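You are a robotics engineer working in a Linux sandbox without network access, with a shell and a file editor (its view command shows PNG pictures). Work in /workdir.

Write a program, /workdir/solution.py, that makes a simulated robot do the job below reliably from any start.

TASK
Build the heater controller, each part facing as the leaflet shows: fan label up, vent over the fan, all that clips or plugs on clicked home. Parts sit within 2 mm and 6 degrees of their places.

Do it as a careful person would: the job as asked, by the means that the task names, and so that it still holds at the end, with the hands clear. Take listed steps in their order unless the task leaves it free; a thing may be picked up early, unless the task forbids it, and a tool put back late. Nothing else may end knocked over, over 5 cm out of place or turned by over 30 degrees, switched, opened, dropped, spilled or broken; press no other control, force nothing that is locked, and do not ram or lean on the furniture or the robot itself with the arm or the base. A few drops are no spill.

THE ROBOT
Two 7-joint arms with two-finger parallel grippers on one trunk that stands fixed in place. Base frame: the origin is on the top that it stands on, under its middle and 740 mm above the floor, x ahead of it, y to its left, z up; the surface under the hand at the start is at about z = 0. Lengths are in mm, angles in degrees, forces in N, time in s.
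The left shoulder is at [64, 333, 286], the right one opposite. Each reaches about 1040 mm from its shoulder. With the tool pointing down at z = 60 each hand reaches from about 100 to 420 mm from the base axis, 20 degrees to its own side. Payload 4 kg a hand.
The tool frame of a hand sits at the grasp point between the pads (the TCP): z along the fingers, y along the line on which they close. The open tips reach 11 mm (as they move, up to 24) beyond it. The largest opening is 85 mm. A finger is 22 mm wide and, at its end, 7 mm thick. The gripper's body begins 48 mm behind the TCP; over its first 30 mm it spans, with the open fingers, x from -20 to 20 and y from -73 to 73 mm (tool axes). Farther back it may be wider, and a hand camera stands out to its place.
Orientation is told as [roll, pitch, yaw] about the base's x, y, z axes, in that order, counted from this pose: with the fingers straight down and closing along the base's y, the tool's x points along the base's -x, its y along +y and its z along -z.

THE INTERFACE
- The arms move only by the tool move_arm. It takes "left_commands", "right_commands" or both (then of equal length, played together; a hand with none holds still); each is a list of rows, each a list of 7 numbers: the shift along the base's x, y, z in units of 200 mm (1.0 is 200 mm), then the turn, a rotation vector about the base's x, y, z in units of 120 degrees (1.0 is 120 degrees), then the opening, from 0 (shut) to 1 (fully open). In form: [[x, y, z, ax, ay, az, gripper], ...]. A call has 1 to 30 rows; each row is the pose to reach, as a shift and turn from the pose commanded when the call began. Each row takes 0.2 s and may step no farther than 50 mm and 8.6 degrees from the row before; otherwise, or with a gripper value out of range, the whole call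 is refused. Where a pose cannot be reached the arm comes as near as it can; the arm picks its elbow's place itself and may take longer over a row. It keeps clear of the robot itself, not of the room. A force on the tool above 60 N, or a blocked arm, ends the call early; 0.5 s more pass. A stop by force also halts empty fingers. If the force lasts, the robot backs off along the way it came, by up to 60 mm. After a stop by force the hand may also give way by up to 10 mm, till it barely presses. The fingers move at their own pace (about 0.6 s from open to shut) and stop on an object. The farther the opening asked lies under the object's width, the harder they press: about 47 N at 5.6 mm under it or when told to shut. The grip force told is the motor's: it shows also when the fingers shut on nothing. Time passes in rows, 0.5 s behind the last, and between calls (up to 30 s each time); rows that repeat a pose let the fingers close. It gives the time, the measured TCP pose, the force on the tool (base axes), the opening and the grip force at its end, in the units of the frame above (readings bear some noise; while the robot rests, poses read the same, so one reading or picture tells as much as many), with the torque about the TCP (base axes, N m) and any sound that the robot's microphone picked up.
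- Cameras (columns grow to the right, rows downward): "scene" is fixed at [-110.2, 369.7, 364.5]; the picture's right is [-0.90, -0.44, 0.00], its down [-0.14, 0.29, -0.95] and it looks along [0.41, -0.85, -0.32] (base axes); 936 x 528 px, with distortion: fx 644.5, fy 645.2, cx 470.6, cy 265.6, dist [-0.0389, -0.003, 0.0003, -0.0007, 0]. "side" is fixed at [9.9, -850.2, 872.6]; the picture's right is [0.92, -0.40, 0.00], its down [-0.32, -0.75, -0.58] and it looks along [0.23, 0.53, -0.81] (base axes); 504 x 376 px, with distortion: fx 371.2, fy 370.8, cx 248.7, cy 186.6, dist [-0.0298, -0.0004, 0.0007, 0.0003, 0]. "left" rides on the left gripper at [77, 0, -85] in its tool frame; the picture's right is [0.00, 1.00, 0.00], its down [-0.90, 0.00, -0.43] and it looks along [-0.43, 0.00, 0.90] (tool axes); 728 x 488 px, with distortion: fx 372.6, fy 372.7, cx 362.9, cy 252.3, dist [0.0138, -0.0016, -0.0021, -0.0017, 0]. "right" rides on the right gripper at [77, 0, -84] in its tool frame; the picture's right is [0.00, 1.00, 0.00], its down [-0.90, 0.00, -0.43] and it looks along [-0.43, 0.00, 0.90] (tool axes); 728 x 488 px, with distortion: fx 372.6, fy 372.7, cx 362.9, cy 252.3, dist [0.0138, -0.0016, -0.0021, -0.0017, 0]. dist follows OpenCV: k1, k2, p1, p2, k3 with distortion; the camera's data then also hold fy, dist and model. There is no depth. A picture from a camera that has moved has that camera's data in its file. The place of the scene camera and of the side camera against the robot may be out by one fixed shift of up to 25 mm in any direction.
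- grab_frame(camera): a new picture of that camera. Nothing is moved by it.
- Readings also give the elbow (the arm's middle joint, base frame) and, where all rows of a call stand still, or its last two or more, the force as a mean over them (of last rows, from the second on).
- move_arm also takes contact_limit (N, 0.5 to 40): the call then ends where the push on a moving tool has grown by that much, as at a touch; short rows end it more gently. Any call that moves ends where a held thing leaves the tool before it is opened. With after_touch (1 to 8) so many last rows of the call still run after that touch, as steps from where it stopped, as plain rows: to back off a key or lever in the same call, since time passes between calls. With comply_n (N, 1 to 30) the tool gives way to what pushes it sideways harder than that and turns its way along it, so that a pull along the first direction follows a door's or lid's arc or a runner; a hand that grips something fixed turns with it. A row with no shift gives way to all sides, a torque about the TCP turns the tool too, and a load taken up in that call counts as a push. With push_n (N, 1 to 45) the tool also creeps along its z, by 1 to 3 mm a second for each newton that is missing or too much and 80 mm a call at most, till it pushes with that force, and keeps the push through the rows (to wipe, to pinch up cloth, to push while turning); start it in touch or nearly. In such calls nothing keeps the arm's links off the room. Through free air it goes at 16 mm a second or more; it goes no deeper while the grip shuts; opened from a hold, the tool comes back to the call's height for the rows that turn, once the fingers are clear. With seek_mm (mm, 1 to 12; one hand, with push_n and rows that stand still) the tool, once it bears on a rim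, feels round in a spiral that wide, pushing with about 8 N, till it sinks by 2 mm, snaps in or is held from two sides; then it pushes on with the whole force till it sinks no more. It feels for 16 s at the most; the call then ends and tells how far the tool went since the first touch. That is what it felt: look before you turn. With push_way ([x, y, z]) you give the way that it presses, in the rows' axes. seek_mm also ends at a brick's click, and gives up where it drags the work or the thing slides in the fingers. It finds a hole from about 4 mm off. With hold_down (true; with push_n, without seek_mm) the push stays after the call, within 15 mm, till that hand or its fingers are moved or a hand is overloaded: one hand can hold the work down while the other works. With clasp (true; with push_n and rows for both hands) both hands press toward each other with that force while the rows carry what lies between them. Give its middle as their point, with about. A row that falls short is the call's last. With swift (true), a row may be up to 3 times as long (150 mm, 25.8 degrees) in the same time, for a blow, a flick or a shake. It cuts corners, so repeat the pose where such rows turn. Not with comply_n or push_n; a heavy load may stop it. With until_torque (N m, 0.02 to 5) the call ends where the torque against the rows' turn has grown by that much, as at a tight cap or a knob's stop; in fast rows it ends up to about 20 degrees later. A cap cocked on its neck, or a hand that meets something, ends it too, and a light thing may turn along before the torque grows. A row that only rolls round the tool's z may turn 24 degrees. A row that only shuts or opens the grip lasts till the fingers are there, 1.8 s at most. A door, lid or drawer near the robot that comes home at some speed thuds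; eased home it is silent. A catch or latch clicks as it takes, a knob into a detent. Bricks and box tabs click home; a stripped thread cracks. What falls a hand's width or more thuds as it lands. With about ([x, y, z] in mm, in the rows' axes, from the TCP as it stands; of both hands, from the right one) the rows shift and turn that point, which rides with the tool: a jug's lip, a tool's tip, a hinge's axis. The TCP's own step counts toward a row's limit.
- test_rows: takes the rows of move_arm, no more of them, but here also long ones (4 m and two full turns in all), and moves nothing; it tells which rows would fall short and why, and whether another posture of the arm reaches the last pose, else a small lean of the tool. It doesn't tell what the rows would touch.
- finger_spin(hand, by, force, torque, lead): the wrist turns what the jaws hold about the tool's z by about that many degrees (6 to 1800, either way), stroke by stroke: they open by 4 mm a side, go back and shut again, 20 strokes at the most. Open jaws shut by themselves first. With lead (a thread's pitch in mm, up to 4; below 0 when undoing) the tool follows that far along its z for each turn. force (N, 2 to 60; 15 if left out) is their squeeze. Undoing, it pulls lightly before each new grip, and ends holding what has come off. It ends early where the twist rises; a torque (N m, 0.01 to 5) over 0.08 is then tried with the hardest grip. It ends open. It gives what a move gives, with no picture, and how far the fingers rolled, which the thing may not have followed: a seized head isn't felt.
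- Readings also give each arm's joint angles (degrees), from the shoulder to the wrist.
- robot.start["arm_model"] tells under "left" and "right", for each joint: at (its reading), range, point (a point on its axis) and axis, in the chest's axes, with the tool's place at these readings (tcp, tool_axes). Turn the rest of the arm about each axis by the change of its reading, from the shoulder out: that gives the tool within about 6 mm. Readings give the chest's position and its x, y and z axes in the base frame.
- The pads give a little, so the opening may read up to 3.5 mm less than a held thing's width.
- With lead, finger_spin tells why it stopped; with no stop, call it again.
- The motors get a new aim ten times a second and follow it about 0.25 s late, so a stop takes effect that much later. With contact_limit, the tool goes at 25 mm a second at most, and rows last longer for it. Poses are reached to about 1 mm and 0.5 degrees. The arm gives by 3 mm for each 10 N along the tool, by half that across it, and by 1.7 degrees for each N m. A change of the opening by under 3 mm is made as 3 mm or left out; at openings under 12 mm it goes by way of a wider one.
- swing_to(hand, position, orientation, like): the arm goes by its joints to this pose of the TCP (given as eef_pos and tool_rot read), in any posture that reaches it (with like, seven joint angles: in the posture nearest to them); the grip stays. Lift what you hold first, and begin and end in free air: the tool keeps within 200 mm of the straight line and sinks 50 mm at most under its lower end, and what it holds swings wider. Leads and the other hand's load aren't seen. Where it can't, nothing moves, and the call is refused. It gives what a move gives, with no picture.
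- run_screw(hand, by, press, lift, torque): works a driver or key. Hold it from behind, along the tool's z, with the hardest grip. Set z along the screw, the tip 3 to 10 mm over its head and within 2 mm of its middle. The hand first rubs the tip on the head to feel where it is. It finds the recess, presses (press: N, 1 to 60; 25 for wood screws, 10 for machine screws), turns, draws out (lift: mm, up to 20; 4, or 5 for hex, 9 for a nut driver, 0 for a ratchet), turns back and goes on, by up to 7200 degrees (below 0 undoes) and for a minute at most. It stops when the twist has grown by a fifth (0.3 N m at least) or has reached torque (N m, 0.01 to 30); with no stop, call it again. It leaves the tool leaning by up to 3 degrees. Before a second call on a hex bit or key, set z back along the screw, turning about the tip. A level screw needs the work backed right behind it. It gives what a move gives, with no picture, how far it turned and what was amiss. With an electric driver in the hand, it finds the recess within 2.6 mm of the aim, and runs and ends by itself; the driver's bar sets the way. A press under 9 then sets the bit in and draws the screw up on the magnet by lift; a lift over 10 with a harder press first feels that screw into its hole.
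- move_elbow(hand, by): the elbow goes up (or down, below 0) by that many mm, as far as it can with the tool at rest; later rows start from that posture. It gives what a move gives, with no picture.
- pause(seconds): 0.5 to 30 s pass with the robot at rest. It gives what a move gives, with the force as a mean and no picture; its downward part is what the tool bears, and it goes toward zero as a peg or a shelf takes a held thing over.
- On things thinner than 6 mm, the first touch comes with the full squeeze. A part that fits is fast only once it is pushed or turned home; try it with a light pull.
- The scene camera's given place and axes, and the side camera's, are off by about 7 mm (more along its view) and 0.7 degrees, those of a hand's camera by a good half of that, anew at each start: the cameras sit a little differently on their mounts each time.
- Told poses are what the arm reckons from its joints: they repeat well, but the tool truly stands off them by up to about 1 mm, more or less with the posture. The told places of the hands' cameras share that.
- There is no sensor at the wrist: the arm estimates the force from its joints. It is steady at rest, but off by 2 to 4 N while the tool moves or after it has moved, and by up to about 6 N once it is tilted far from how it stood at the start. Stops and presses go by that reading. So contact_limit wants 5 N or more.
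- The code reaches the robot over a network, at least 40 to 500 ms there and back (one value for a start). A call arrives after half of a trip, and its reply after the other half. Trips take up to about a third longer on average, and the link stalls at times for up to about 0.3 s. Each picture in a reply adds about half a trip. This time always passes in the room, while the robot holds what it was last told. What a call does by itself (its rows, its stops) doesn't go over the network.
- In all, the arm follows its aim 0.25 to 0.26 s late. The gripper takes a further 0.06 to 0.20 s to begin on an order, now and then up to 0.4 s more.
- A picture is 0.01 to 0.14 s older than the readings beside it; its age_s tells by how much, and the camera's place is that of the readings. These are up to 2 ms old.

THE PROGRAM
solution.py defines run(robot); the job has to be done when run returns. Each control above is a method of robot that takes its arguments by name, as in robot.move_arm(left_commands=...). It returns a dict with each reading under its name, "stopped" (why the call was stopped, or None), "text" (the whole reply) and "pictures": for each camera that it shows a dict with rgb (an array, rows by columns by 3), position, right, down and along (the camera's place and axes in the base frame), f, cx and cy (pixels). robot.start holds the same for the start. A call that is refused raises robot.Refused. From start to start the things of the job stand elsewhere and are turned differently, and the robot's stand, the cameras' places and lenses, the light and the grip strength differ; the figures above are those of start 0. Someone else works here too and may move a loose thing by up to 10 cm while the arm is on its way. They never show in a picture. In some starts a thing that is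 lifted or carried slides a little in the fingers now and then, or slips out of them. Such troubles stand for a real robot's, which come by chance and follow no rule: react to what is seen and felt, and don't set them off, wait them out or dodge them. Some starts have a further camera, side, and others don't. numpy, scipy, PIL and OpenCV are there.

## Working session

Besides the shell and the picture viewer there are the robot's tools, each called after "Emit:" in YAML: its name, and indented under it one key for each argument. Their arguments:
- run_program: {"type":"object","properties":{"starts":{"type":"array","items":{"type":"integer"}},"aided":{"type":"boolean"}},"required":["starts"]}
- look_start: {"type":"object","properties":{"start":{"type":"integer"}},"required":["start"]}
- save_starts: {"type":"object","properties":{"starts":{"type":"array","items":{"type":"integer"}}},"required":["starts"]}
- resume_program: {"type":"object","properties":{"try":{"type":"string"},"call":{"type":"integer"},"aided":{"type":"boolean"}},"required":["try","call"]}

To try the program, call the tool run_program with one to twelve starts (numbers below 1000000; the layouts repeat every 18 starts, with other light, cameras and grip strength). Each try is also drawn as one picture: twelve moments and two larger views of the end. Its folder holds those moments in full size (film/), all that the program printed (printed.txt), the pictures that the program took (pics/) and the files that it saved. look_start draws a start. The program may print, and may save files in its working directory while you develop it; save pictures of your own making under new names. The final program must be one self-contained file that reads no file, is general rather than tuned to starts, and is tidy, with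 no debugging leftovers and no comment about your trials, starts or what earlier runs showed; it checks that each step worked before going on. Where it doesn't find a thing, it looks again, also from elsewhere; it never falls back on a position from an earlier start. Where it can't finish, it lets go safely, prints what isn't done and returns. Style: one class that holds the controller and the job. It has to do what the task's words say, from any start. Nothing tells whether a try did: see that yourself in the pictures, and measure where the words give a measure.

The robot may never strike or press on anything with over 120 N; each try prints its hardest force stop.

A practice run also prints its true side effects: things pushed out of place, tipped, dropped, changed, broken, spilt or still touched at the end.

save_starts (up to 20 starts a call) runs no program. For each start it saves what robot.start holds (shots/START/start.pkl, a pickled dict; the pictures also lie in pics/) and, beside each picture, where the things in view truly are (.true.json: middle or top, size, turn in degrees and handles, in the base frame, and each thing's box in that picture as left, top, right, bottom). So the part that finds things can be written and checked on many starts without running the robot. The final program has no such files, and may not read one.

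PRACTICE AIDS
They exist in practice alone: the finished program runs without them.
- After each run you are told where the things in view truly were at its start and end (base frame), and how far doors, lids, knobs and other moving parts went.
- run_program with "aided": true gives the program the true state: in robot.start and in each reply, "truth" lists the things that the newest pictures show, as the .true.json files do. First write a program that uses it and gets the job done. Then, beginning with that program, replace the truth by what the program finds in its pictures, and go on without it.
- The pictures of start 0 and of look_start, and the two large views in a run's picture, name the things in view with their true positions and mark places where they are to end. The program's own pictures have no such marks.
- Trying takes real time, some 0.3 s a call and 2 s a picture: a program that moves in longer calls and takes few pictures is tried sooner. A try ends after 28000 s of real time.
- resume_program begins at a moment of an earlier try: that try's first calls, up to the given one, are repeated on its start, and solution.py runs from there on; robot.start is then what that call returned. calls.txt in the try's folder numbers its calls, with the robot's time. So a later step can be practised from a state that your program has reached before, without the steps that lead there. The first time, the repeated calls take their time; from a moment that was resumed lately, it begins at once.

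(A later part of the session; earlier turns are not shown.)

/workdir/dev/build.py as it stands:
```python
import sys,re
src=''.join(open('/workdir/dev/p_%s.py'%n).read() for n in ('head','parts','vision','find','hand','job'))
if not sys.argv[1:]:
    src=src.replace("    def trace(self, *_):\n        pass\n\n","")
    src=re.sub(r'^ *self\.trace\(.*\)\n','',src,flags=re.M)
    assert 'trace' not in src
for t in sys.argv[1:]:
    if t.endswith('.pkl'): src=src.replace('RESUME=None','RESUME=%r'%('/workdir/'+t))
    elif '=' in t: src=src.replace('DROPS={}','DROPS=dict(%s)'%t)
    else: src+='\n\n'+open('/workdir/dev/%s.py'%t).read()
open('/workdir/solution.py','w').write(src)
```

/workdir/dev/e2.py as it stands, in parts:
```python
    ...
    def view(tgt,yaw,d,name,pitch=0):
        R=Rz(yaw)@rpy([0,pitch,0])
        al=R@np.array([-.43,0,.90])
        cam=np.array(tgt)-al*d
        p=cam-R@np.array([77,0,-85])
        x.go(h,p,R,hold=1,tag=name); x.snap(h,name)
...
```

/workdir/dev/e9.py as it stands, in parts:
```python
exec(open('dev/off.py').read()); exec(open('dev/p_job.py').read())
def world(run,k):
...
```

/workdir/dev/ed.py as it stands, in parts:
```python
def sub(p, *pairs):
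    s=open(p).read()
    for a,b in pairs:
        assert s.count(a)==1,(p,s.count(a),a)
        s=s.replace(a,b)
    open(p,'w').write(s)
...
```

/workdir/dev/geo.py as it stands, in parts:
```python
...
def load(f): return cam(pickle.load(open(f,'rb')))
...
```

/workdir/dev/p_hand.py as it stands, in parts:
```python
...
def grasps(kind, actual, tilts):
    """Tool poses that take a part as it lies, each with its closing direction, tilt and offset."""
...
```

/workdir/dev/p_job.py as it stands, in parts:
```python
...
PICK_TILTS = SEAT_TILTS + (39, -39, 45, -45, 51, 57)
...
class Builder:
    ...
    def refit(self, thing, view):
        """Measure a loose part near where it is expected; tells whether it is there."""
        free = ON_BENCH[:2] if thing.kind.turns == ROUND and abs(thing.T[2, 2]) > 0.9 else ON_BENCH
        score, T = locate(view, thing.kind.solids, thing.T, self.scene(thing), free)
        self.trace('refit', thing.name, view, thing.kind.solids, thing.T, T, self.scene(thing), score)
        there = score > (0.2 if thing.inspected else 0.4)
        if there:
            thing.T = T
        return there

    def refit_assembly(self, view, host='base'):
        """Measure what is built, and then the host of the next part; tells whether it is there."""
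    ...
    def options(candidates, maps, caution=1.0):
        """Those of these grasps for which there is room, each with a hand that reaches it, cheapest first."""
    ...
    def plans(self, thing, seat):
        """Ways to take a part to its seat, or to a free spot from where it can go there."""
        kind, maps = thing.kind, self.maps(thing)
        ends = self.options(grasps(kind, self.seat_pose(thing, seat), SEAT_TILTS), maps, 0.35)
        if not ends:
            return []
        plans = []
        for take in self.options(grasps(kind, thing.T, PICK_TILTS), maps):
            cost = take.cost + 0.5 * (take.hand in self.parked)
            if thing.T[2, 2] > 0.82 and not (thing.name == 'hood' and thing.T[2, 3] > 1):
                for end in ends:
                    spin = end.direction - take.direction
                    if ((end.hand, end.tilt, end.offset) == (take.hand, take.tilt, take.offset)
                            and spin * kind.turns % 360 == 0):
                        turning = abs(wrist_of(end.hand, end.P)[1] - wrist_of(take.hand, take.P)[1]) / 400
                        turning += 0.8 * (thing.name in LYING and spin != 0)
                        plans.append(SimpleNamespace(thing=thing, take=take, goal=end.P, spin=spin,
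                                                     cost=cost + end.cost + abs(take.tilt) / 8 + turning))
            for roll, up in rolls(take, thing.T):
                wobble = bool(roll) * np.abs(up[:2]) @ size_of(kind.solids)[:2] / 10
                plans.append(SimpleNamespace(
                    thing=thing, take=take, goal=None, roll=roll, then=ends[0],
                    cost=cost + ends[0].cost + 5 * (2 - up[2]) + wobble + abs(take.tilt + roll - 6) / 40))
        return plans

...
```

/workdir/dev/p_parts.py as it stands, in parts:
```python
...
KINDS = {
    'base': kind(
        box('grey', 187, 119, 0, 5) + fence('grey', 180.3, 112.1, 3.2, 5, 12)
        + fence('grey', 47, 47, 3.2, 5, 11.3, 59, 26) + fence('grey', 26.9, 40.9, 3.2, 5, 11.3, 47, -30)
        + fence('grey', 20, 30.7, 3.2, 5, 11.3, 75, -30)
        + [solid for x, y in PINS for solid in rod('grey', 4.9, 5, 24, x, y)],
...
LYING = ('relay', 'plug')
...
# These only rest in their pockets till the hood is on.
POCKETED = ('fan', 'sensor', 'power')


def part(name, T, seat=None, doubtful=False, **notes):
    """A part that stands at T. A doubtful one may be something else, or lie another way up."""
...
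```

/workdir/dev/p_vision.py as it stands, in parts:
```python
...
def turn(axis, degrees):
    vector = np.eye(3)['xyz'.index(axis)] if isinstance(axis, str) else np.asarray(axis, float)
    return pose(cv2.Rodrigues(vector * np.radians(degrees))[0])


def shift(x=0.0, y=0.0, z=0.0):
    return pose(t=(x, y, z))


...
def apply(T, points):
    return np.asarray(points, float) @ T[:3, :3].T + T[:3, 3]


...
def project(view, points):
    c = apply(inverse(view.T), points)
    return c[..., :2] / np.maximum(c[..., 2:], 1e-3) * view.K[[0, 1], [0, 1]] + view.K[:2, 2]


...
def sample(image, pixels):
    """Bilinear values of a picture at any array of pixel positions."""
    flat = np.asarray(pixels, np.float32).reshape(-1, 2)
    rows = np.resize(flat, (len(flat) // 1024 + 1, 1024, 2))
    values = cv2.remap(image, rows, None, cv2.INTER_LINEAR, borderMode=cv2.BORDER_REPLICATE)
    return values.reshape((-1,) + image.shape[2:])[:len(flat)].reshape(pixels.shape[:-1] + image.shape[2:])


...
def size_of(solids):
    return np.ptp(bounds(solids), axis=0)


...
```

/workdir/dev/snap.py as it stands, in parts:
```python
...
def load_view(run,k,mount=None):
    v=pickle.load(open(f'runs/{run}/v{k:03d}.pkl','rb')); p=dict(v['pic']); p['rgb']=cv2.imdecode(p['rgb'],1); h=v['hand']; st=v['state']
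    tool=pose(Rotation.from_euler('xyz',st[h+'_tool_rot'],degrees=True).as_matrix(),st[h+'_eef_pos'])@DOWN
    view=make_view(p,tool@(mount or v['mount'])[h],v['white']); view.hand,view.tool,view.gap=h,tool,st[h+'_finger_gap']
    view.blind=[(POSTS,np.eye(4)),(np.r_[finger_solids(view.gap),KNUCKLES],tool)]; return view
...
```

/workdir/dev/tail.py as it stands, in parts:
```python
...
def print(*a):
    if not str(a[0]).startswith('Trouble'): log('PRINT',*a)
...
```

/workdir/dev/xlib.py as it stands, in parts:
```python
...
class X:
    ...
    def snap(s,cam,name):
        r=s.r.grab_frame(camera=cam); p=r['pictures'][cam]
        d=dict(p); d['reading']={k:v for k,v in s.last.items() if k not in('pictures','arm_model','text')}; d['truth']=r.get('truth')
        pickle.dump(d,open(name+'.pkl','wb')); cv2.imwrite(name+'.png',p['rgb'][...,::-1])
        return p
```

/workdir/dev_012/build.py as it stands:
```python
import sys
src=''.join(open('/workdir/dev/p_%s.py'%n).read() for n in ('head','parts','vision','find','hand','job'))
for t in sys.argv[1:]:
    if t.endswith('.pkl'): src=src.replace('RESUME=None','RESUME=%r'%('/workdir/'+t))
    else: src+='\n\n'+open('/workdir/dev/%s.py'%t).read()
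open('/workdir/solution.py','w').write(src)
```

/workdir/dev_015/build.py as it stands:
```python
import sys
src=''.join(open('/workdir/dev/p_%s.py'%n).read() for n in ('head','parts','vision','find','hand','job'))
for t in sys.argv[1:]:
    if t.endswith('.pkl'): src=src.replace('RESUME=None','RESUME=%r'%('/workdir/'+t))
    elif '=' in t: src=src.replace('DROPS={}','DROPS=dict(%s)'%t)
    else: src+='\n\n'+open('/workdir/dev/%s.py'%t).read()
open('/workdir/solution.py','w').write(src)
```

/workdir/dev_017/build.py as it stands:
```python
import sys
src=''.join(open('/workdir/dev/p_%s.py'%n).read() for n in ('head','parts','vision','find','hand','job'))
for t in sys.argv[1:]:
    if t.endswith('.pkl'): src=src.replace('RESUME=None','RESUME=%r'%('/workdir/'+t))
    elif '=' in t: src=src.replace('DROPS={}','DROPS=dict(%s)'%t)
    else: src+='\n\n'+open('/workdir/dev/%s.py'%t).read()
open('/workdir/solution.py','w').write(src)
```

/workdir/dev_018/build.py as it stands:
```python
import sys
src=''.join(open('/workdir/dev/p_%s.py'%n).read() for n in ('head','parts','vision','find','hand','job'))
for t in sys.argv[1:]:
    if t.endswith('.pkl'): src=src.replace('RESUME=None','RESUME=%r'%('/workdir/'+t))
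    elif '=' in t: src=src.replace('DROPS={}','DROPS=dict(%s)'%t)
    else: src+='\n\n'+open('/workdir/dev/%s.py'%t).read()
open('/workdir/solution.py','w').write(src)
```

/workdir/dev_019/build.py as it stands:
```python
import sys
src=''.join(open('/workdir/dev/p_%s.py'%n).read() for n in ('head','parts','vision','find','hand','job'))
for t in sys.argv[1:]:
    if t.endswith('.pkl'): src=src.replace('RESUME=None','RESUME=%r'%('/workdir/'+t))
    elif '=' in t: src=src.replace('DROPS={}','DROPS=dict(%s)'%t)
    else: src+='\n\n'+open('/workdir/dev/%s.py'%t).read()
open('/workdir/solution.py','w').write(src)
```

View /tmp/a.png

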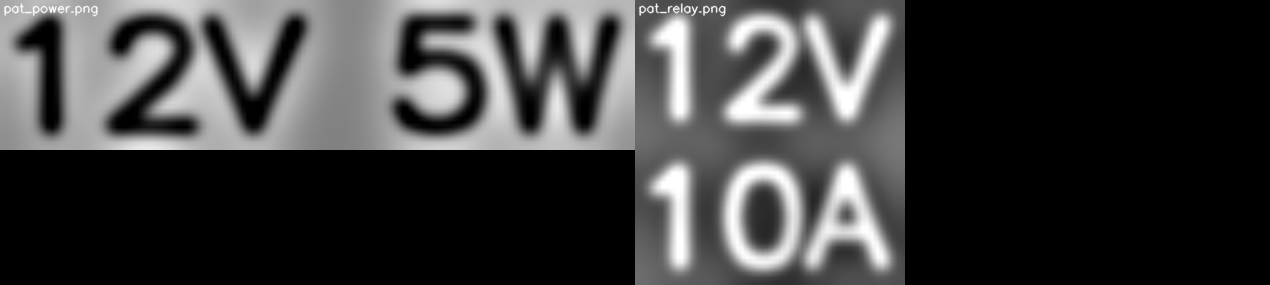

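```bash
cd /workdir && sed -n 140,403p dev/p_find.py | grep -n -E "^def |^@|LYING|turns" ; grep -n -A12 "^def nearest_alike" dev/p_*.py; grep -n -A22 "^def fit_in_hand" dev/p_*.py; grep -n -A22 "^def rests" dev/p_*.py; grep -h -A7 -E "PLAN.* plug .*direct spin -?180" runs/0[23]*/log.txt | grep -E "PLAN|push" | cut -c1-170 | head -12; grep -h -E "PLAN.* (relay|plug|power) .*direct" runs/0[23]*/log.txt | awk '{print $3, ($10!=0)}' | sort | uniq -c
```

```text
2:def locate(view, solids, T, others, free=ON_BENCH):
14:def pad_edges(view, reach):
21:def adjust(things, views, mount):
56:def rests(name, any_way=False):
59:    upright, side = (np.eye(4), 0, 360 / kind.turns), (turn('y', -90), 0, 360)
60:    ways = [side, upright] if name in LYING else [upright]
65:    if name not in LYING:
68:        ways.append((turn('y', 180), 0, 360 / kind.turns))
69:    if kind.turns <= 2:
71:    if kind.turns == 1:
76:def nearest_alike(kind, T, reference):
78:    M, step = T[:3, :3].T @ reference[:3, :3], 360 / kind.turns
82:def sight_things(views, names, scene=(), any_way=False, is_foreign=None):
105:def evidence(view, name, scene):
118:def surface(solids, count, rng):
129:def placed(R, t, points):
134:def edge_contrast(view, solid, R, t, reach):
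147:def fit_outline(views, signs, name, place):
178:def sight_by_colour(view, name, scene):
193:def ways_to_lie(name, T):
198:    for spin, R in product((0, 30, 60) if kind.turns == ROUND else (0,), Rotation.create_group('O').as_matrix()):
205:def holes_seen(view, solids, T, others):
220:def overlap(solids, T, others):
228:def best_fit(views, name, poses, others):
243:def identify(views, name, T, others):
250:    if kind.turns == ROUND:
258:def fit_in_hand(view, solids, T, others):
dev/p_find.py:215:def nearest_alike(kind, T, reference):
dev/p_find.py-216-    """Of the poses that look like T, the one turned least from the reference."""
dev/p_find.py-217-    M, step = T[:3, :3].T @ reference[:3, :3], 360 / kind.turns
dev/p_find.py-218-    return T @ turn('z', step * round(heading((M[0, 0] + M[1, 1], M[1, 0] - M[0, 1])) / step))
dev/p_find.py-219-
dev/p_find.py-220-
dev/p_find.py-221-def sight_things(views, names, scene=(), any_way=False, is_foreign=None):
dev/p_find.py-222-    """The parts of the named kinds that pictures show apart from a known scene, best first."""
dev/p_find.py-223-    sightings, things = [], []
dev/p_find.py-224-    for view in views:
dev/p_find.py-225-        for middle, area in blobs(~view.bench & ~hidden(view, view.blind + list(scene), 3 + 4 * any_way)):
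dev/p_find.py-226-            if rays(view, middle)[2] < -0.3 and not (is_foreign and is_foreign(on_level(view, middle, 8))):
dev/p_find.py-227-                for name in names:
dev/p_find.py:397:def fit_in_hand(view, solids, T, others):
dev/p_find.py-398-    """Where a held part shows between the fingers, if it is taken to have slid across them only."""
dev/p_find.py-399-    view = SimpleNamespace(**{**vars(view), 'blind': view.blind[:-1]})
dev/p_find.py-400-    free = np.c_[view.tool[:3, :2].T, np.zeros((2, 3))]
dev/p_find.py-401-    fits = [refine([view], solids, shift(*(slide * view.tool[:3, 0])) @ T, others, (5, 2.5, 2), free, True)
dev/p_find.py-402-            for slide in (0, -3, 3)]
dev/p_find.py-403-    return max(fits, key=lambda fit: fit[1] + 0.08 * (apart(fit[0], T)[0] < 2))
dev/p_find.py:195:def rests(name, any_way=False):
dev/p_find.py-196-    """The ways in which a part may lie: its turn, the level under it, and the span of unlike yaws."""
dev/p_find.py-197-    kind = KINDS[name]
dev/p_find.py-198-    upright, side = (np.eye(4), 0, 360 / kind.turns), (turn('y', -90), 0, 360)
dev/p_find.py-199-    ways = [side, upright] if name in LYING else [upright]
dev/p_find.py-200-    if name == 'board':
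dev/p_find.py-201-        ways.insert(0, (np.eye(4), 13, 360))
dev/p_find.py-202-    if not any_way or name in WIDE:
dev/p_find.py-203-        return ways if any_way else ways[:1]
dev/p_find.py-204-    if name not in LYING:
dev/p_find.py-205-        ways.append(side)
dev/p_find.py-206-    if name != 'spacer':
dev/p_find.py-207-        ways.append((turn('y', 180), 0, 360 / kind.turns))
dev/p_find.py-208-    if kind.turns <= 2:
dev/p_find.py-209-        ways.append((turn('x', 90), 0, 360))
dev/p_find.py-210-    if kind.turns == 1:
dev/p_find.py-211-        ways += [(turn('y', 90), 0, 360), (turn('x', -90), 0, 360)]
dev/p_find.py-212-    return ways
dev/p_find.py-213-
dev/p_find.py-214-
dev/p_find.py-215-def nearest_alike(kind, T, reference):
dev/p_find.py-216-    """Of the poses that look like T, the one turned least from the reference."""
dev/p_find.py-217-    M, step = T[:3, :3].T @ reference[:3, :3], 360 / kind.turns
 PLAN #744 plug left dir=90 tilt=0 cost=2.0 direct spin 180 [248. -60.  37.] -> [ 327. -295.   54.]
  push [-0.44 -0.49] 7.8:0 7.2:2 6.3:4 5.4:6 5.1:8 4.8:11 3.7:13 3.4:15(-2,4) 2.7:17(-2,3) 2.4:19(-3,4) -0.5:16<snap> | left [-0.24 -1.09 -0.42] [-1. -1.  0.]
 PLAN #794 plug right dir=270 tilt=0 cost=2.0 direct spin -180 [300. -90.  37.] -> [274.  57.  54.]
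  push [-0.31 -0.13] 7.4:1 6.4:3 5.5:6 4.7:10 4.3:14 4.0:18 3.0:20 2.7:22 2.0:26(-3,-4) | left [0.09 0.77 2.39] [-1. -0.  2.]
 PLAN #518 plug right dir=270 tilt=0 cost=2.1 direct spin -180 [ 42. 157.  37.] -> [327. 129.  54.]
  push [-0.52  0.58] 7.1:1 6.2:3 5.1:6 4.7:9 4.0:11 3.3:15(-3,-4) 2.5:17(-2,-4) 0.3:14<snap> | left [0.28 1.28 0.44] [-0. -1.  2.]
 PLAN #598 plug left dir=90 tilt=0 cost=2.0 direct spin 180 [246. -61.  37.] -> [ 328. -296.   55.]
  push [-0.48  0.03] 7.5:0 7.1:2 6.5:5 6.0:7 5.9:9 5.6:12(-2,4) 5.1:14(-1,4) 4.5:15 4.3:17(-2,4) 3.7:19(-2,5) 3.3:21(-1,4) -0.3:21(-1,5)<snap> | left [ 0.42 -0.67 -0.33] 
 PLAN #610 plug right dir=270 tilt=0 cost=2.1 direct spin -180 [ 41. 156.  37.] -> [325. 130.  54.]
  push [ 0.08 -0.07] 7.4:-0 6.5:2 5.3:5 4.9:8 4.5:11 3.4:14 3.0:16(-3,-3) 2.4:20(-2,-4) 1.9:21 -1.2:20<snap> | left [ 0.18  0.33 -1.21] [1. 0. 2.] 
 PLAN #597 plug right dir=270 tilt=0 cost=2.1 direct spin -180 [ 41. 155.  37.] -> [323. 132.  54.]
  push [ 0.12 -0.16] 8.0:0 6.4:2 5.4:4 4.7:7 4.3:10(-1,-4) 4.0:14(-1,-5) 3.2:16(-1,-4) 2.8:19(-2,-5) 2.2:22(-2,-4) 2.0:24(-2,-5) -1.3:22<snap> | left [ 0.22  0.44 -1.18] 
     44 plug 0
      6 plug 1
      7 power 0
     38 power 1
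     89 relay 0
      9 relay 1
```

```bash
cd /workdir && cat dev/mc.py; cat dev/ed.py; ls /tmp/world*.pkl | wc -l
```

```text
import sys,copy,glob,io,contextlib
src=open('dev/dry.py').read(); exec(src[:src.index("import os\nif os.environ.get('DBG')")])
exec(open('dev/snap.py').read().split('\n',2)[2])
SEED=int(sys.argv[1]); N=int(sys.argv[2]); rng=np.random.default_rng(SEED)
class MC(Dry):
    def survey(s):
        s.ground,s.on_bench=resurvey(s.dir[5:])
        d=pickle.load(open(sorted(glob.glob(s.dir+'/s0*.pkl'))[0],'rb'))
        for h in HANDS:
            T=s.tool(h); out=T[:3,3]-SHOULDERS[h]; T=pose(T[:3,:3],round_shoulder(h,np.clip(np.hypot(*out[:2]),370,430),heading(out),370))
            s.follow(h,line(s.tool(h),T)); s.follow(h,line(T,stance(T[:3,3],heading(wrist_of(h,T)[0])+300)))
        s.things=[part(t.name,t.T) for t in d['things']]
    make_room=Builder.make_room
    def untwist(s,h): pass
    def inspect(s,t): t.doubtful=False; return True
    def park(s,h): Builder.park(s,h)
    def trace(s,w,*a):
        if w=='TROUBLE': s.log.append('T:'+str(a[0])[:24])
        if w=='plan': p=a[0]; s.log.append(f"{p.thing.name[:3]}:{p.take.hand[0]}{p.take.tilt or ''}{'' if p.direct else '>%d'%p.roll}")
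    def fit(s,name,seat):
        for _ in range(N):
            c=copy.copy(s); c.robot=copy.deepcopy(s.robot); c.things=[copy.copy(t) for t in s.things]
            for k in('grip','parked','fixtures','last_seen','refuted'): setattr(c,k,copy.copy(getattr(s,k)))
            L=c.loose(name); th=L[rng.integers(len(L))]; maps=terrain(c.ground,c.scene(th)+[(POSTS[:4],np.eye(4))])
            for _ in range(200):
                T=nudged(th.T,np.r_[turn('z',rng.uniform(0,360))[:2,0]*rng.uniform(50,100),0,0,0,rng.uniform(-40,40)])
                if name=='board': T=shift(z=-T[2,3])@T
                pts=apply(T,part_points(name)); i,j=cells(pts)
                if (maps[2][i,j]<1).all() and c.on_bench[i//4,j//4].all(): break
            else: continue
            th.T=T
            if name=='board': c.last_seen['board']=T[:3,3]
            rest=[t for t in L if t is not th]
            c.loose=lambda n,c=c,rest=rest: [t for t in Builder.loose(c,n) if not any(t is r for r in rest)]
            c.log=[]; MC.count+=1
            try:
                Builder.fit(c,name,seat)
                if len(c.log)>4 or any('T:' in l or l[:3]!=name[:3] for l in c.log): print('  hard',s.dir[5:],name,T[:3,3].round(),' '.join(c.log),flush=True)
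            except RuntimeError as e:
                print('  FAIL',s.dir[5:],name,T[:3,3].round(),round(heading(T[:3,2] if name in LYING else T[:3,0])),' '.join(c.log)[:200],flush=True)
                pickle.dump((s.dir,name,seat,[(t.name,t.T,t.seat) for t in s.things],T),open(f'/tmp/mcfail_{SEED}_{MC.count}.pkl','wb'))
        s.log=[]; Builder.fit(s,name,seat)
MC.count=0
dirs={}
for d in [d for r in ('023','025','028','030') for d in sorted(glob.glob(f'runs/{r}_*'))]: dirs[int(d.split('start')[1])%18]=d
for l in map(int,sys.argv[3:]):
    if l not in dirs: print('no world',l); continue
    t=time.time(); b=MC(Fake(pickle.load(open(f'shots/{l}/start.pkl','rb')))); b.dir=dirs[l]
    try: b.build()
    except RuntimeError as e: print('BASE FAIL',l,e,b.log)
    print('layout',l,'samples',MC.count,'real',round(time.time()-t),flush=True)
def sub(p, *pairs):
    s=open(p).read()
    for a,b in pairs:
        assert s.count(a)==1,(p,s.count(a),a)
        s=s.replace(a,b)
    open(p,'w').write(s)
def between(p,a,b,new):
    s=open(p).read(); i=s.index(a); j=s.index(b,i) if b else len(s)
    open(p,'w').write(s[:i]+new+s[j:])
10
```

```bash
cd /workdir && grep -n "self.refit(" dev/p_job.py && python3 - <<'E'
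exec(open('dev/ed.py').read())
sub('dev/p_parts.py',("""POCKETED = ('fan', 'sensor', 'power')
""","""POCKETED = ('fan', 'sensor', 'power')
# The print on a top: its lines, their turn, the size of their block, and whether they are light (1) or dark (-1).
PRINTS = {'relay': (('12V', '10A'), 0, (9.6, 10.2), 1), 'power': (('12V 5W',), 90, (24.2, 4.8), -1)}
"""))
sub('dev/p_find.py',("""def fit_in_hand(""",'''def reads_reversed(view, name, T):
    """Whether the print on a part shows it to be turned half round from T."""
    lines, angle, size, sign = PRINTS[name]
    ink = np.zeros((300, 500), np.uint8)
    for k, text in enumerate(lines):
        cv2.putText(ink, text, (20, 100 + 106 * k), cv2.FONT_HERSHEY_SIMPLEX, 3, 255, 12)
    x, y, w, h = cv2.boundingRect(ink)
    ink = cv2.resize(ink[y:y + h, x:x + w], tuple(round(5 * s) for s in size), interpolation=cv2.INTER_AREA)
    ink = sign * np.pad(ink, 3).astype(np.float32)
    v, u = np.indices(np.add(ink.shape, 10))
    top = T @ shift(z=size_of(KINDS[name].solids)[2]) @ turn('z', angle)
    seen = sample(view.rgb[..., 0], project(view, apply(top, np.stack([u - u.mean(), v.mean() - v, 0 * u], -1) / 5)))
    ink, seen = (cv2.GaussianBlur(image, (0, 0), 1.0) - cv2.GaussianBlur(image, (0, 0), 5) for image in (ink, seen))
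    forward, reverse = (cv2.matchTemplate(np.rot90(seen, k).copy(), ink, cv2.TM_CCOEFF_NORMED).max() for k in (0, 2))
    return reverse > forward + 0.1


def fit_in_hand('''))
sub('dev/p_job.py',("""        if there:
            thing.T = T
        return there
""","""        if there:
            reversed_print = thing.name in PRINTS and T[2, 2] > 0.9 and reads_reversed(view, thing.name, T)
            thing.T = T @ turn('z', 180 * reversed_print)
        return there
"""),
("""        plans = []
        for take in self.options(grasps(kind, thing.T, PICK_TILTS), maps):
""","""        # Print is to read the right way, even if the part has to be set down and taken anew for that.
        plans, half_turn = [], 12 / (1 + len(self.dead_ends)) if thing.name in PRINTS else 0.8 * (thing.name in LYING)
        for take in self.options(grasps(kind, thing.T, PICK_TILTS), maps):
"""),
("""                        turning += 0.8 * (thing.name in LYING and spin != 0)
""","""                        turning += half_turn * (spin != 0)
"""))
E
cat > dev/print3.py <<'E'
exec(open('dev/snap.py').read())
R=pickle.load(open('/tmp/prints.pkl','rb'))
for r in R: r['v']=load_view(r['run'],r['k'])
for name in PRINTS:
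    S=np.array([[reads_reversed(r['v'],name,r['T']@turn('z',a)) for a in (0,180)] for r in R if r['name']==name])
    print(name,len(S),'reversed',np.flatnonzero(S[:,0]).tolist(),'undecided',np.flatnonzero(S[:,0]==S[:,1]).tolist())
E
python3 dev/print3.py; ls /tmp/world*.pkl; (OMP_NUM_THREADS=1 python3 dev/dry.py 0 3 8 10 > /tmp/d1.txt 2>&1 & OMP_NUM_THREADS=1 python3 dev/dry.py 1 2 4 5 > /tmp/d2.txt 2>&1; wait); cat /tmp/d1.txt /tmp/d2.txt
```

```text
564:        there = self.refit(thing, view)
relay 92 reversed [5, 24, 27, 36, 63] undecided []
power 53 reversed [0, 1, 8, 10, 12, 13, 14, 15, 16, 17, 18, 19, 20, 21, 22, 30, 32, 33, 34, 38, 40, 43, 44, 45, 46, 47, 48, 49, 50] undecided [39]
/tmp/world0.pkl
/tmp/world1.pkl
/tmp/world10.pkl
/tmp/world12.pkl
/tmp/world14.pkl
/tmp/world2.pkl
/tmp/world3.pkl
/tmp/world4.pkl
/tmp/world6.pkl
/tmp/world8.pkl
0: [l90] spa:r(1) [r-90] spa:l(2) spa:l18(4) spa:l18(4) [l90] boa:r(1) cli:r(0) cli:r-6(2) cli:r-12(3) cli:r-32(6) [r-90] rel:l>0(11) rel:l-39>90(7) [l90] rel:r(1) rel:r>0(12) rel:r-39>90(8) rel:r(1) rad:r(1) plu:r-45>90(8) plu:r(1) fan:r(0) sen:r-18(3) pow:r(1) hoo:r(0) dis:r(1) kno:r-6(2) kno:r-12(2)  sim 459 real 16
3: [l90] spa:r(1) spa:r(1) [r-90] spa:l-12(3) spa:l-6(2) boa:l-6(2) cli:l(1) cli:l(0) [l90] cli:r(1) cli:r(1) [r-90] rel:l-45>90(8) rel:l(0) rel:l>0(11) rel:l-45>90(8) rel:l(2) rad:l-6(4) [l90] plu:r-39>90(8) plu:r(1) fan:r(0) sen:r(0) [r-90] pow:l-12(5) [l90] hoo:r(1) dis:r(0) kno:r(0) kno:r-6(1)  sim 491 real 23
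8: [l90] spa:r(0) [r18] spa:l(1) spa:l(1) spa:l(1) boa:l(0) cli:l(0) cli:l(1) cli:l(1) cli:l(0) rel:l-45>90(7) rel:l(0) rel:l-39>90(8) rel:l6(2) [l90] rad:r(2) plu:r45>-90(8) plu:r(2) fan:r(0) sen:r(0) pow:r(1) hoo:r(1) [r18] dis:l(1) [l90] kno:r(1) kno:r(0)  sim 417 real 16
10: [l90] spa:r-6(3) spa:r-12(3) [r-90] spa:l(1) spa:l6(2) [l90] boa:r(1) cli:r-6(2) cli:r(0) [r-90] cli:l(1) cli:l18(4) rel:l45>-90(7) [l90] rel:r(1) rel:r-45>90(8) rel:r(1) rad:r51>0(8) rad:r(1) plu:r45>-90(8) plu:r(2) fan:r-32(6) sen:r(0) pow:r(0) hoo:r(1) dis:r(1) kno:r(1) kno:r-18(3)  sim 467 real 16
1: [l90] spa:r(1) spa:r(2) spa:r-6(2) spa:r-18(4) boa:r-6(2) cli:r(0) cli:r(1) cli:r-12(3) cli:r-12(3) rel:r-45>90(7) rel:r(0) rel:r18>0(12) rel:r-39>90(8) rel:r(2) rad:r-25(5) [r-90] plu:l-45>90(9) [l90] plu:r12(4) fan:r-12(3) sen:r-18(3) pow:r-25(5) hoo:r-6(2) dis:r(3) kno:r(1) kno:r-18(4)  sim 416 real 17
2: [l90] [r25] [l90] [r25] [l90] [r25] [l90] [r25] FAIL RuntimeError('no spacer is to be seen')
Traceback (most recent call last):
  File "<string>", line 2016, in fit
  File "<string>", line 1961, in bring
  File "<string>", line 1625, in search
RuntimeError: no spacer is to be seen

During handling of the above exception, another exception occurred:

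Traceback (most recent call last):
  File "/workdir/dev/dry.py", line 58, in <module>
    try: b.build()
         ~~~~~~~^^
  File "<string>", line 2034, in build
  File "<string>", line 2021, in fit
  File "/workdir/dev/dry.py", line 45, in trace
    if w=='TROUBLE': raise KeyError(a[0])
                     ^^^^^^^^^^^^^^^^^^^^
KeyError: RuntimeError('no spacer is to be seen')

During handling of the above exception, another exception occurred:

Traceback (most recent call last):
  File "/workdir/dev/dry.py", line 60, in <module>
    print('FAIL',e); things,seat=b.last; th=things[0]
                                 ^^^^^^
AttributeError: 'Dry' object has no attribute 'last'
```

```bash
cd /workdir && python3 -c "
import pickle,collections
print(collections.Counter(n for n,T in pickle.load(open('/tmp/world2.pkl','rb'))[2]))"; sed -e 's/for _ in range(N):/for _ in range(N*(name in PRINTS)):/' -e "s/if w=='plan': p=a\[0\]; s.log.append(f\"{p.thing.name\[:3\]}:/if w=='plan': p=a[0]; s.log.append(('T:half ' if p.direct and p.spin and p.thing.name in PRINTS else '')+f\"{p.thing.name[:3]}:/" -e "s/th.T=T$/th.T=T@turn('z',180*rng.integers(2)*(name=='power'))/" dev/mc.py > dev/mcp.py; diff dev/mc.py dev/mcp.py | grep -c '^>'; (OMP_NUM_THREADS=1 timeout 560 python3 dev/mcp.py 71 2 0 1 2 3 4 5 6 7 8 > /tmp/d1.txt 2>&1 & OMP_NUM_THREADS=1 timeout 560 python3 dev/mcp.py 72 2 9 10 11 12 13 14 15 16 17 > /tmp/d2.txt 2>&1; wait); cat /tmp/d1.txt /tmp/d2.txt | cut -c1-220
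```

```text
Counter({'clip': 4, 'spacer': 3, 'relay': 2, 'knob': 2, 'base': 1, 'board': 1, 'radio': 1, 'plug': 1, 'fan': 1, 'sensor': 1, 'power': 1, 'hood': 1, 'display': 1})
3
layout 0 samples 6 real 26
Trouble with the relay: there is no way to take it there.
Trouble with the relay: there is no way to take it there.
Trouble with the relay: there is no way to take it there.
Trouble with the relay: there is no way to take it there.
Trouble with the relay: there is no way to take it there.
  FAIL 023_start55 relay [ 675. -146.    8.] -89 T:there is no way to take  T:there is no way to take  T:there is no way to take  T:there is no way to take  T:there is no way to take 
layout 1 samples 12 real 28
  hard 030_start200 power [ 65. -64.  -0.] hoo:l>0 pow:l18
layout 2 samples 18 real 64
layout 3 samples 24 real 31
layout 4 samples 30 real 33
layout 5 samples 36 real 19
layout 6 samples 42 real 22
layout 7 samples 48 real 29
layout 8 samples 54 real 19
layout 9 samples 6 real 24
layout 10 samples 12 real 25
layout 11 samples 18 real 18
layout 12 samples 24 real 24
layout 13 samples 30 real 25
layout 14 samples 36 real 22
layout 15 samples 42 real 27
layout 16 samples 48 real 29
layout 17 samples 54 real 21
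```

```bash
cd /workdir && python3 dev/build.py tail && python3 -c "import ast;ast.parse(open('solution.py').read())" && python3 -c "print([(s,s%18) for s in (401,402,403,404,405,406,407,408,409,410,411,412,413,414,415,416,417,418)])"
```

```text
[(401, 5), (402, 6), (403, 7), (404, 8), (405, 9), (406, 10), (407, 11), (408, 12), (409, 13), (410, 14), (411, 15), (412, 16), (413, 17), (414, 0), (415, 1), (416, 2), (417, 3), (418, 4)]
```

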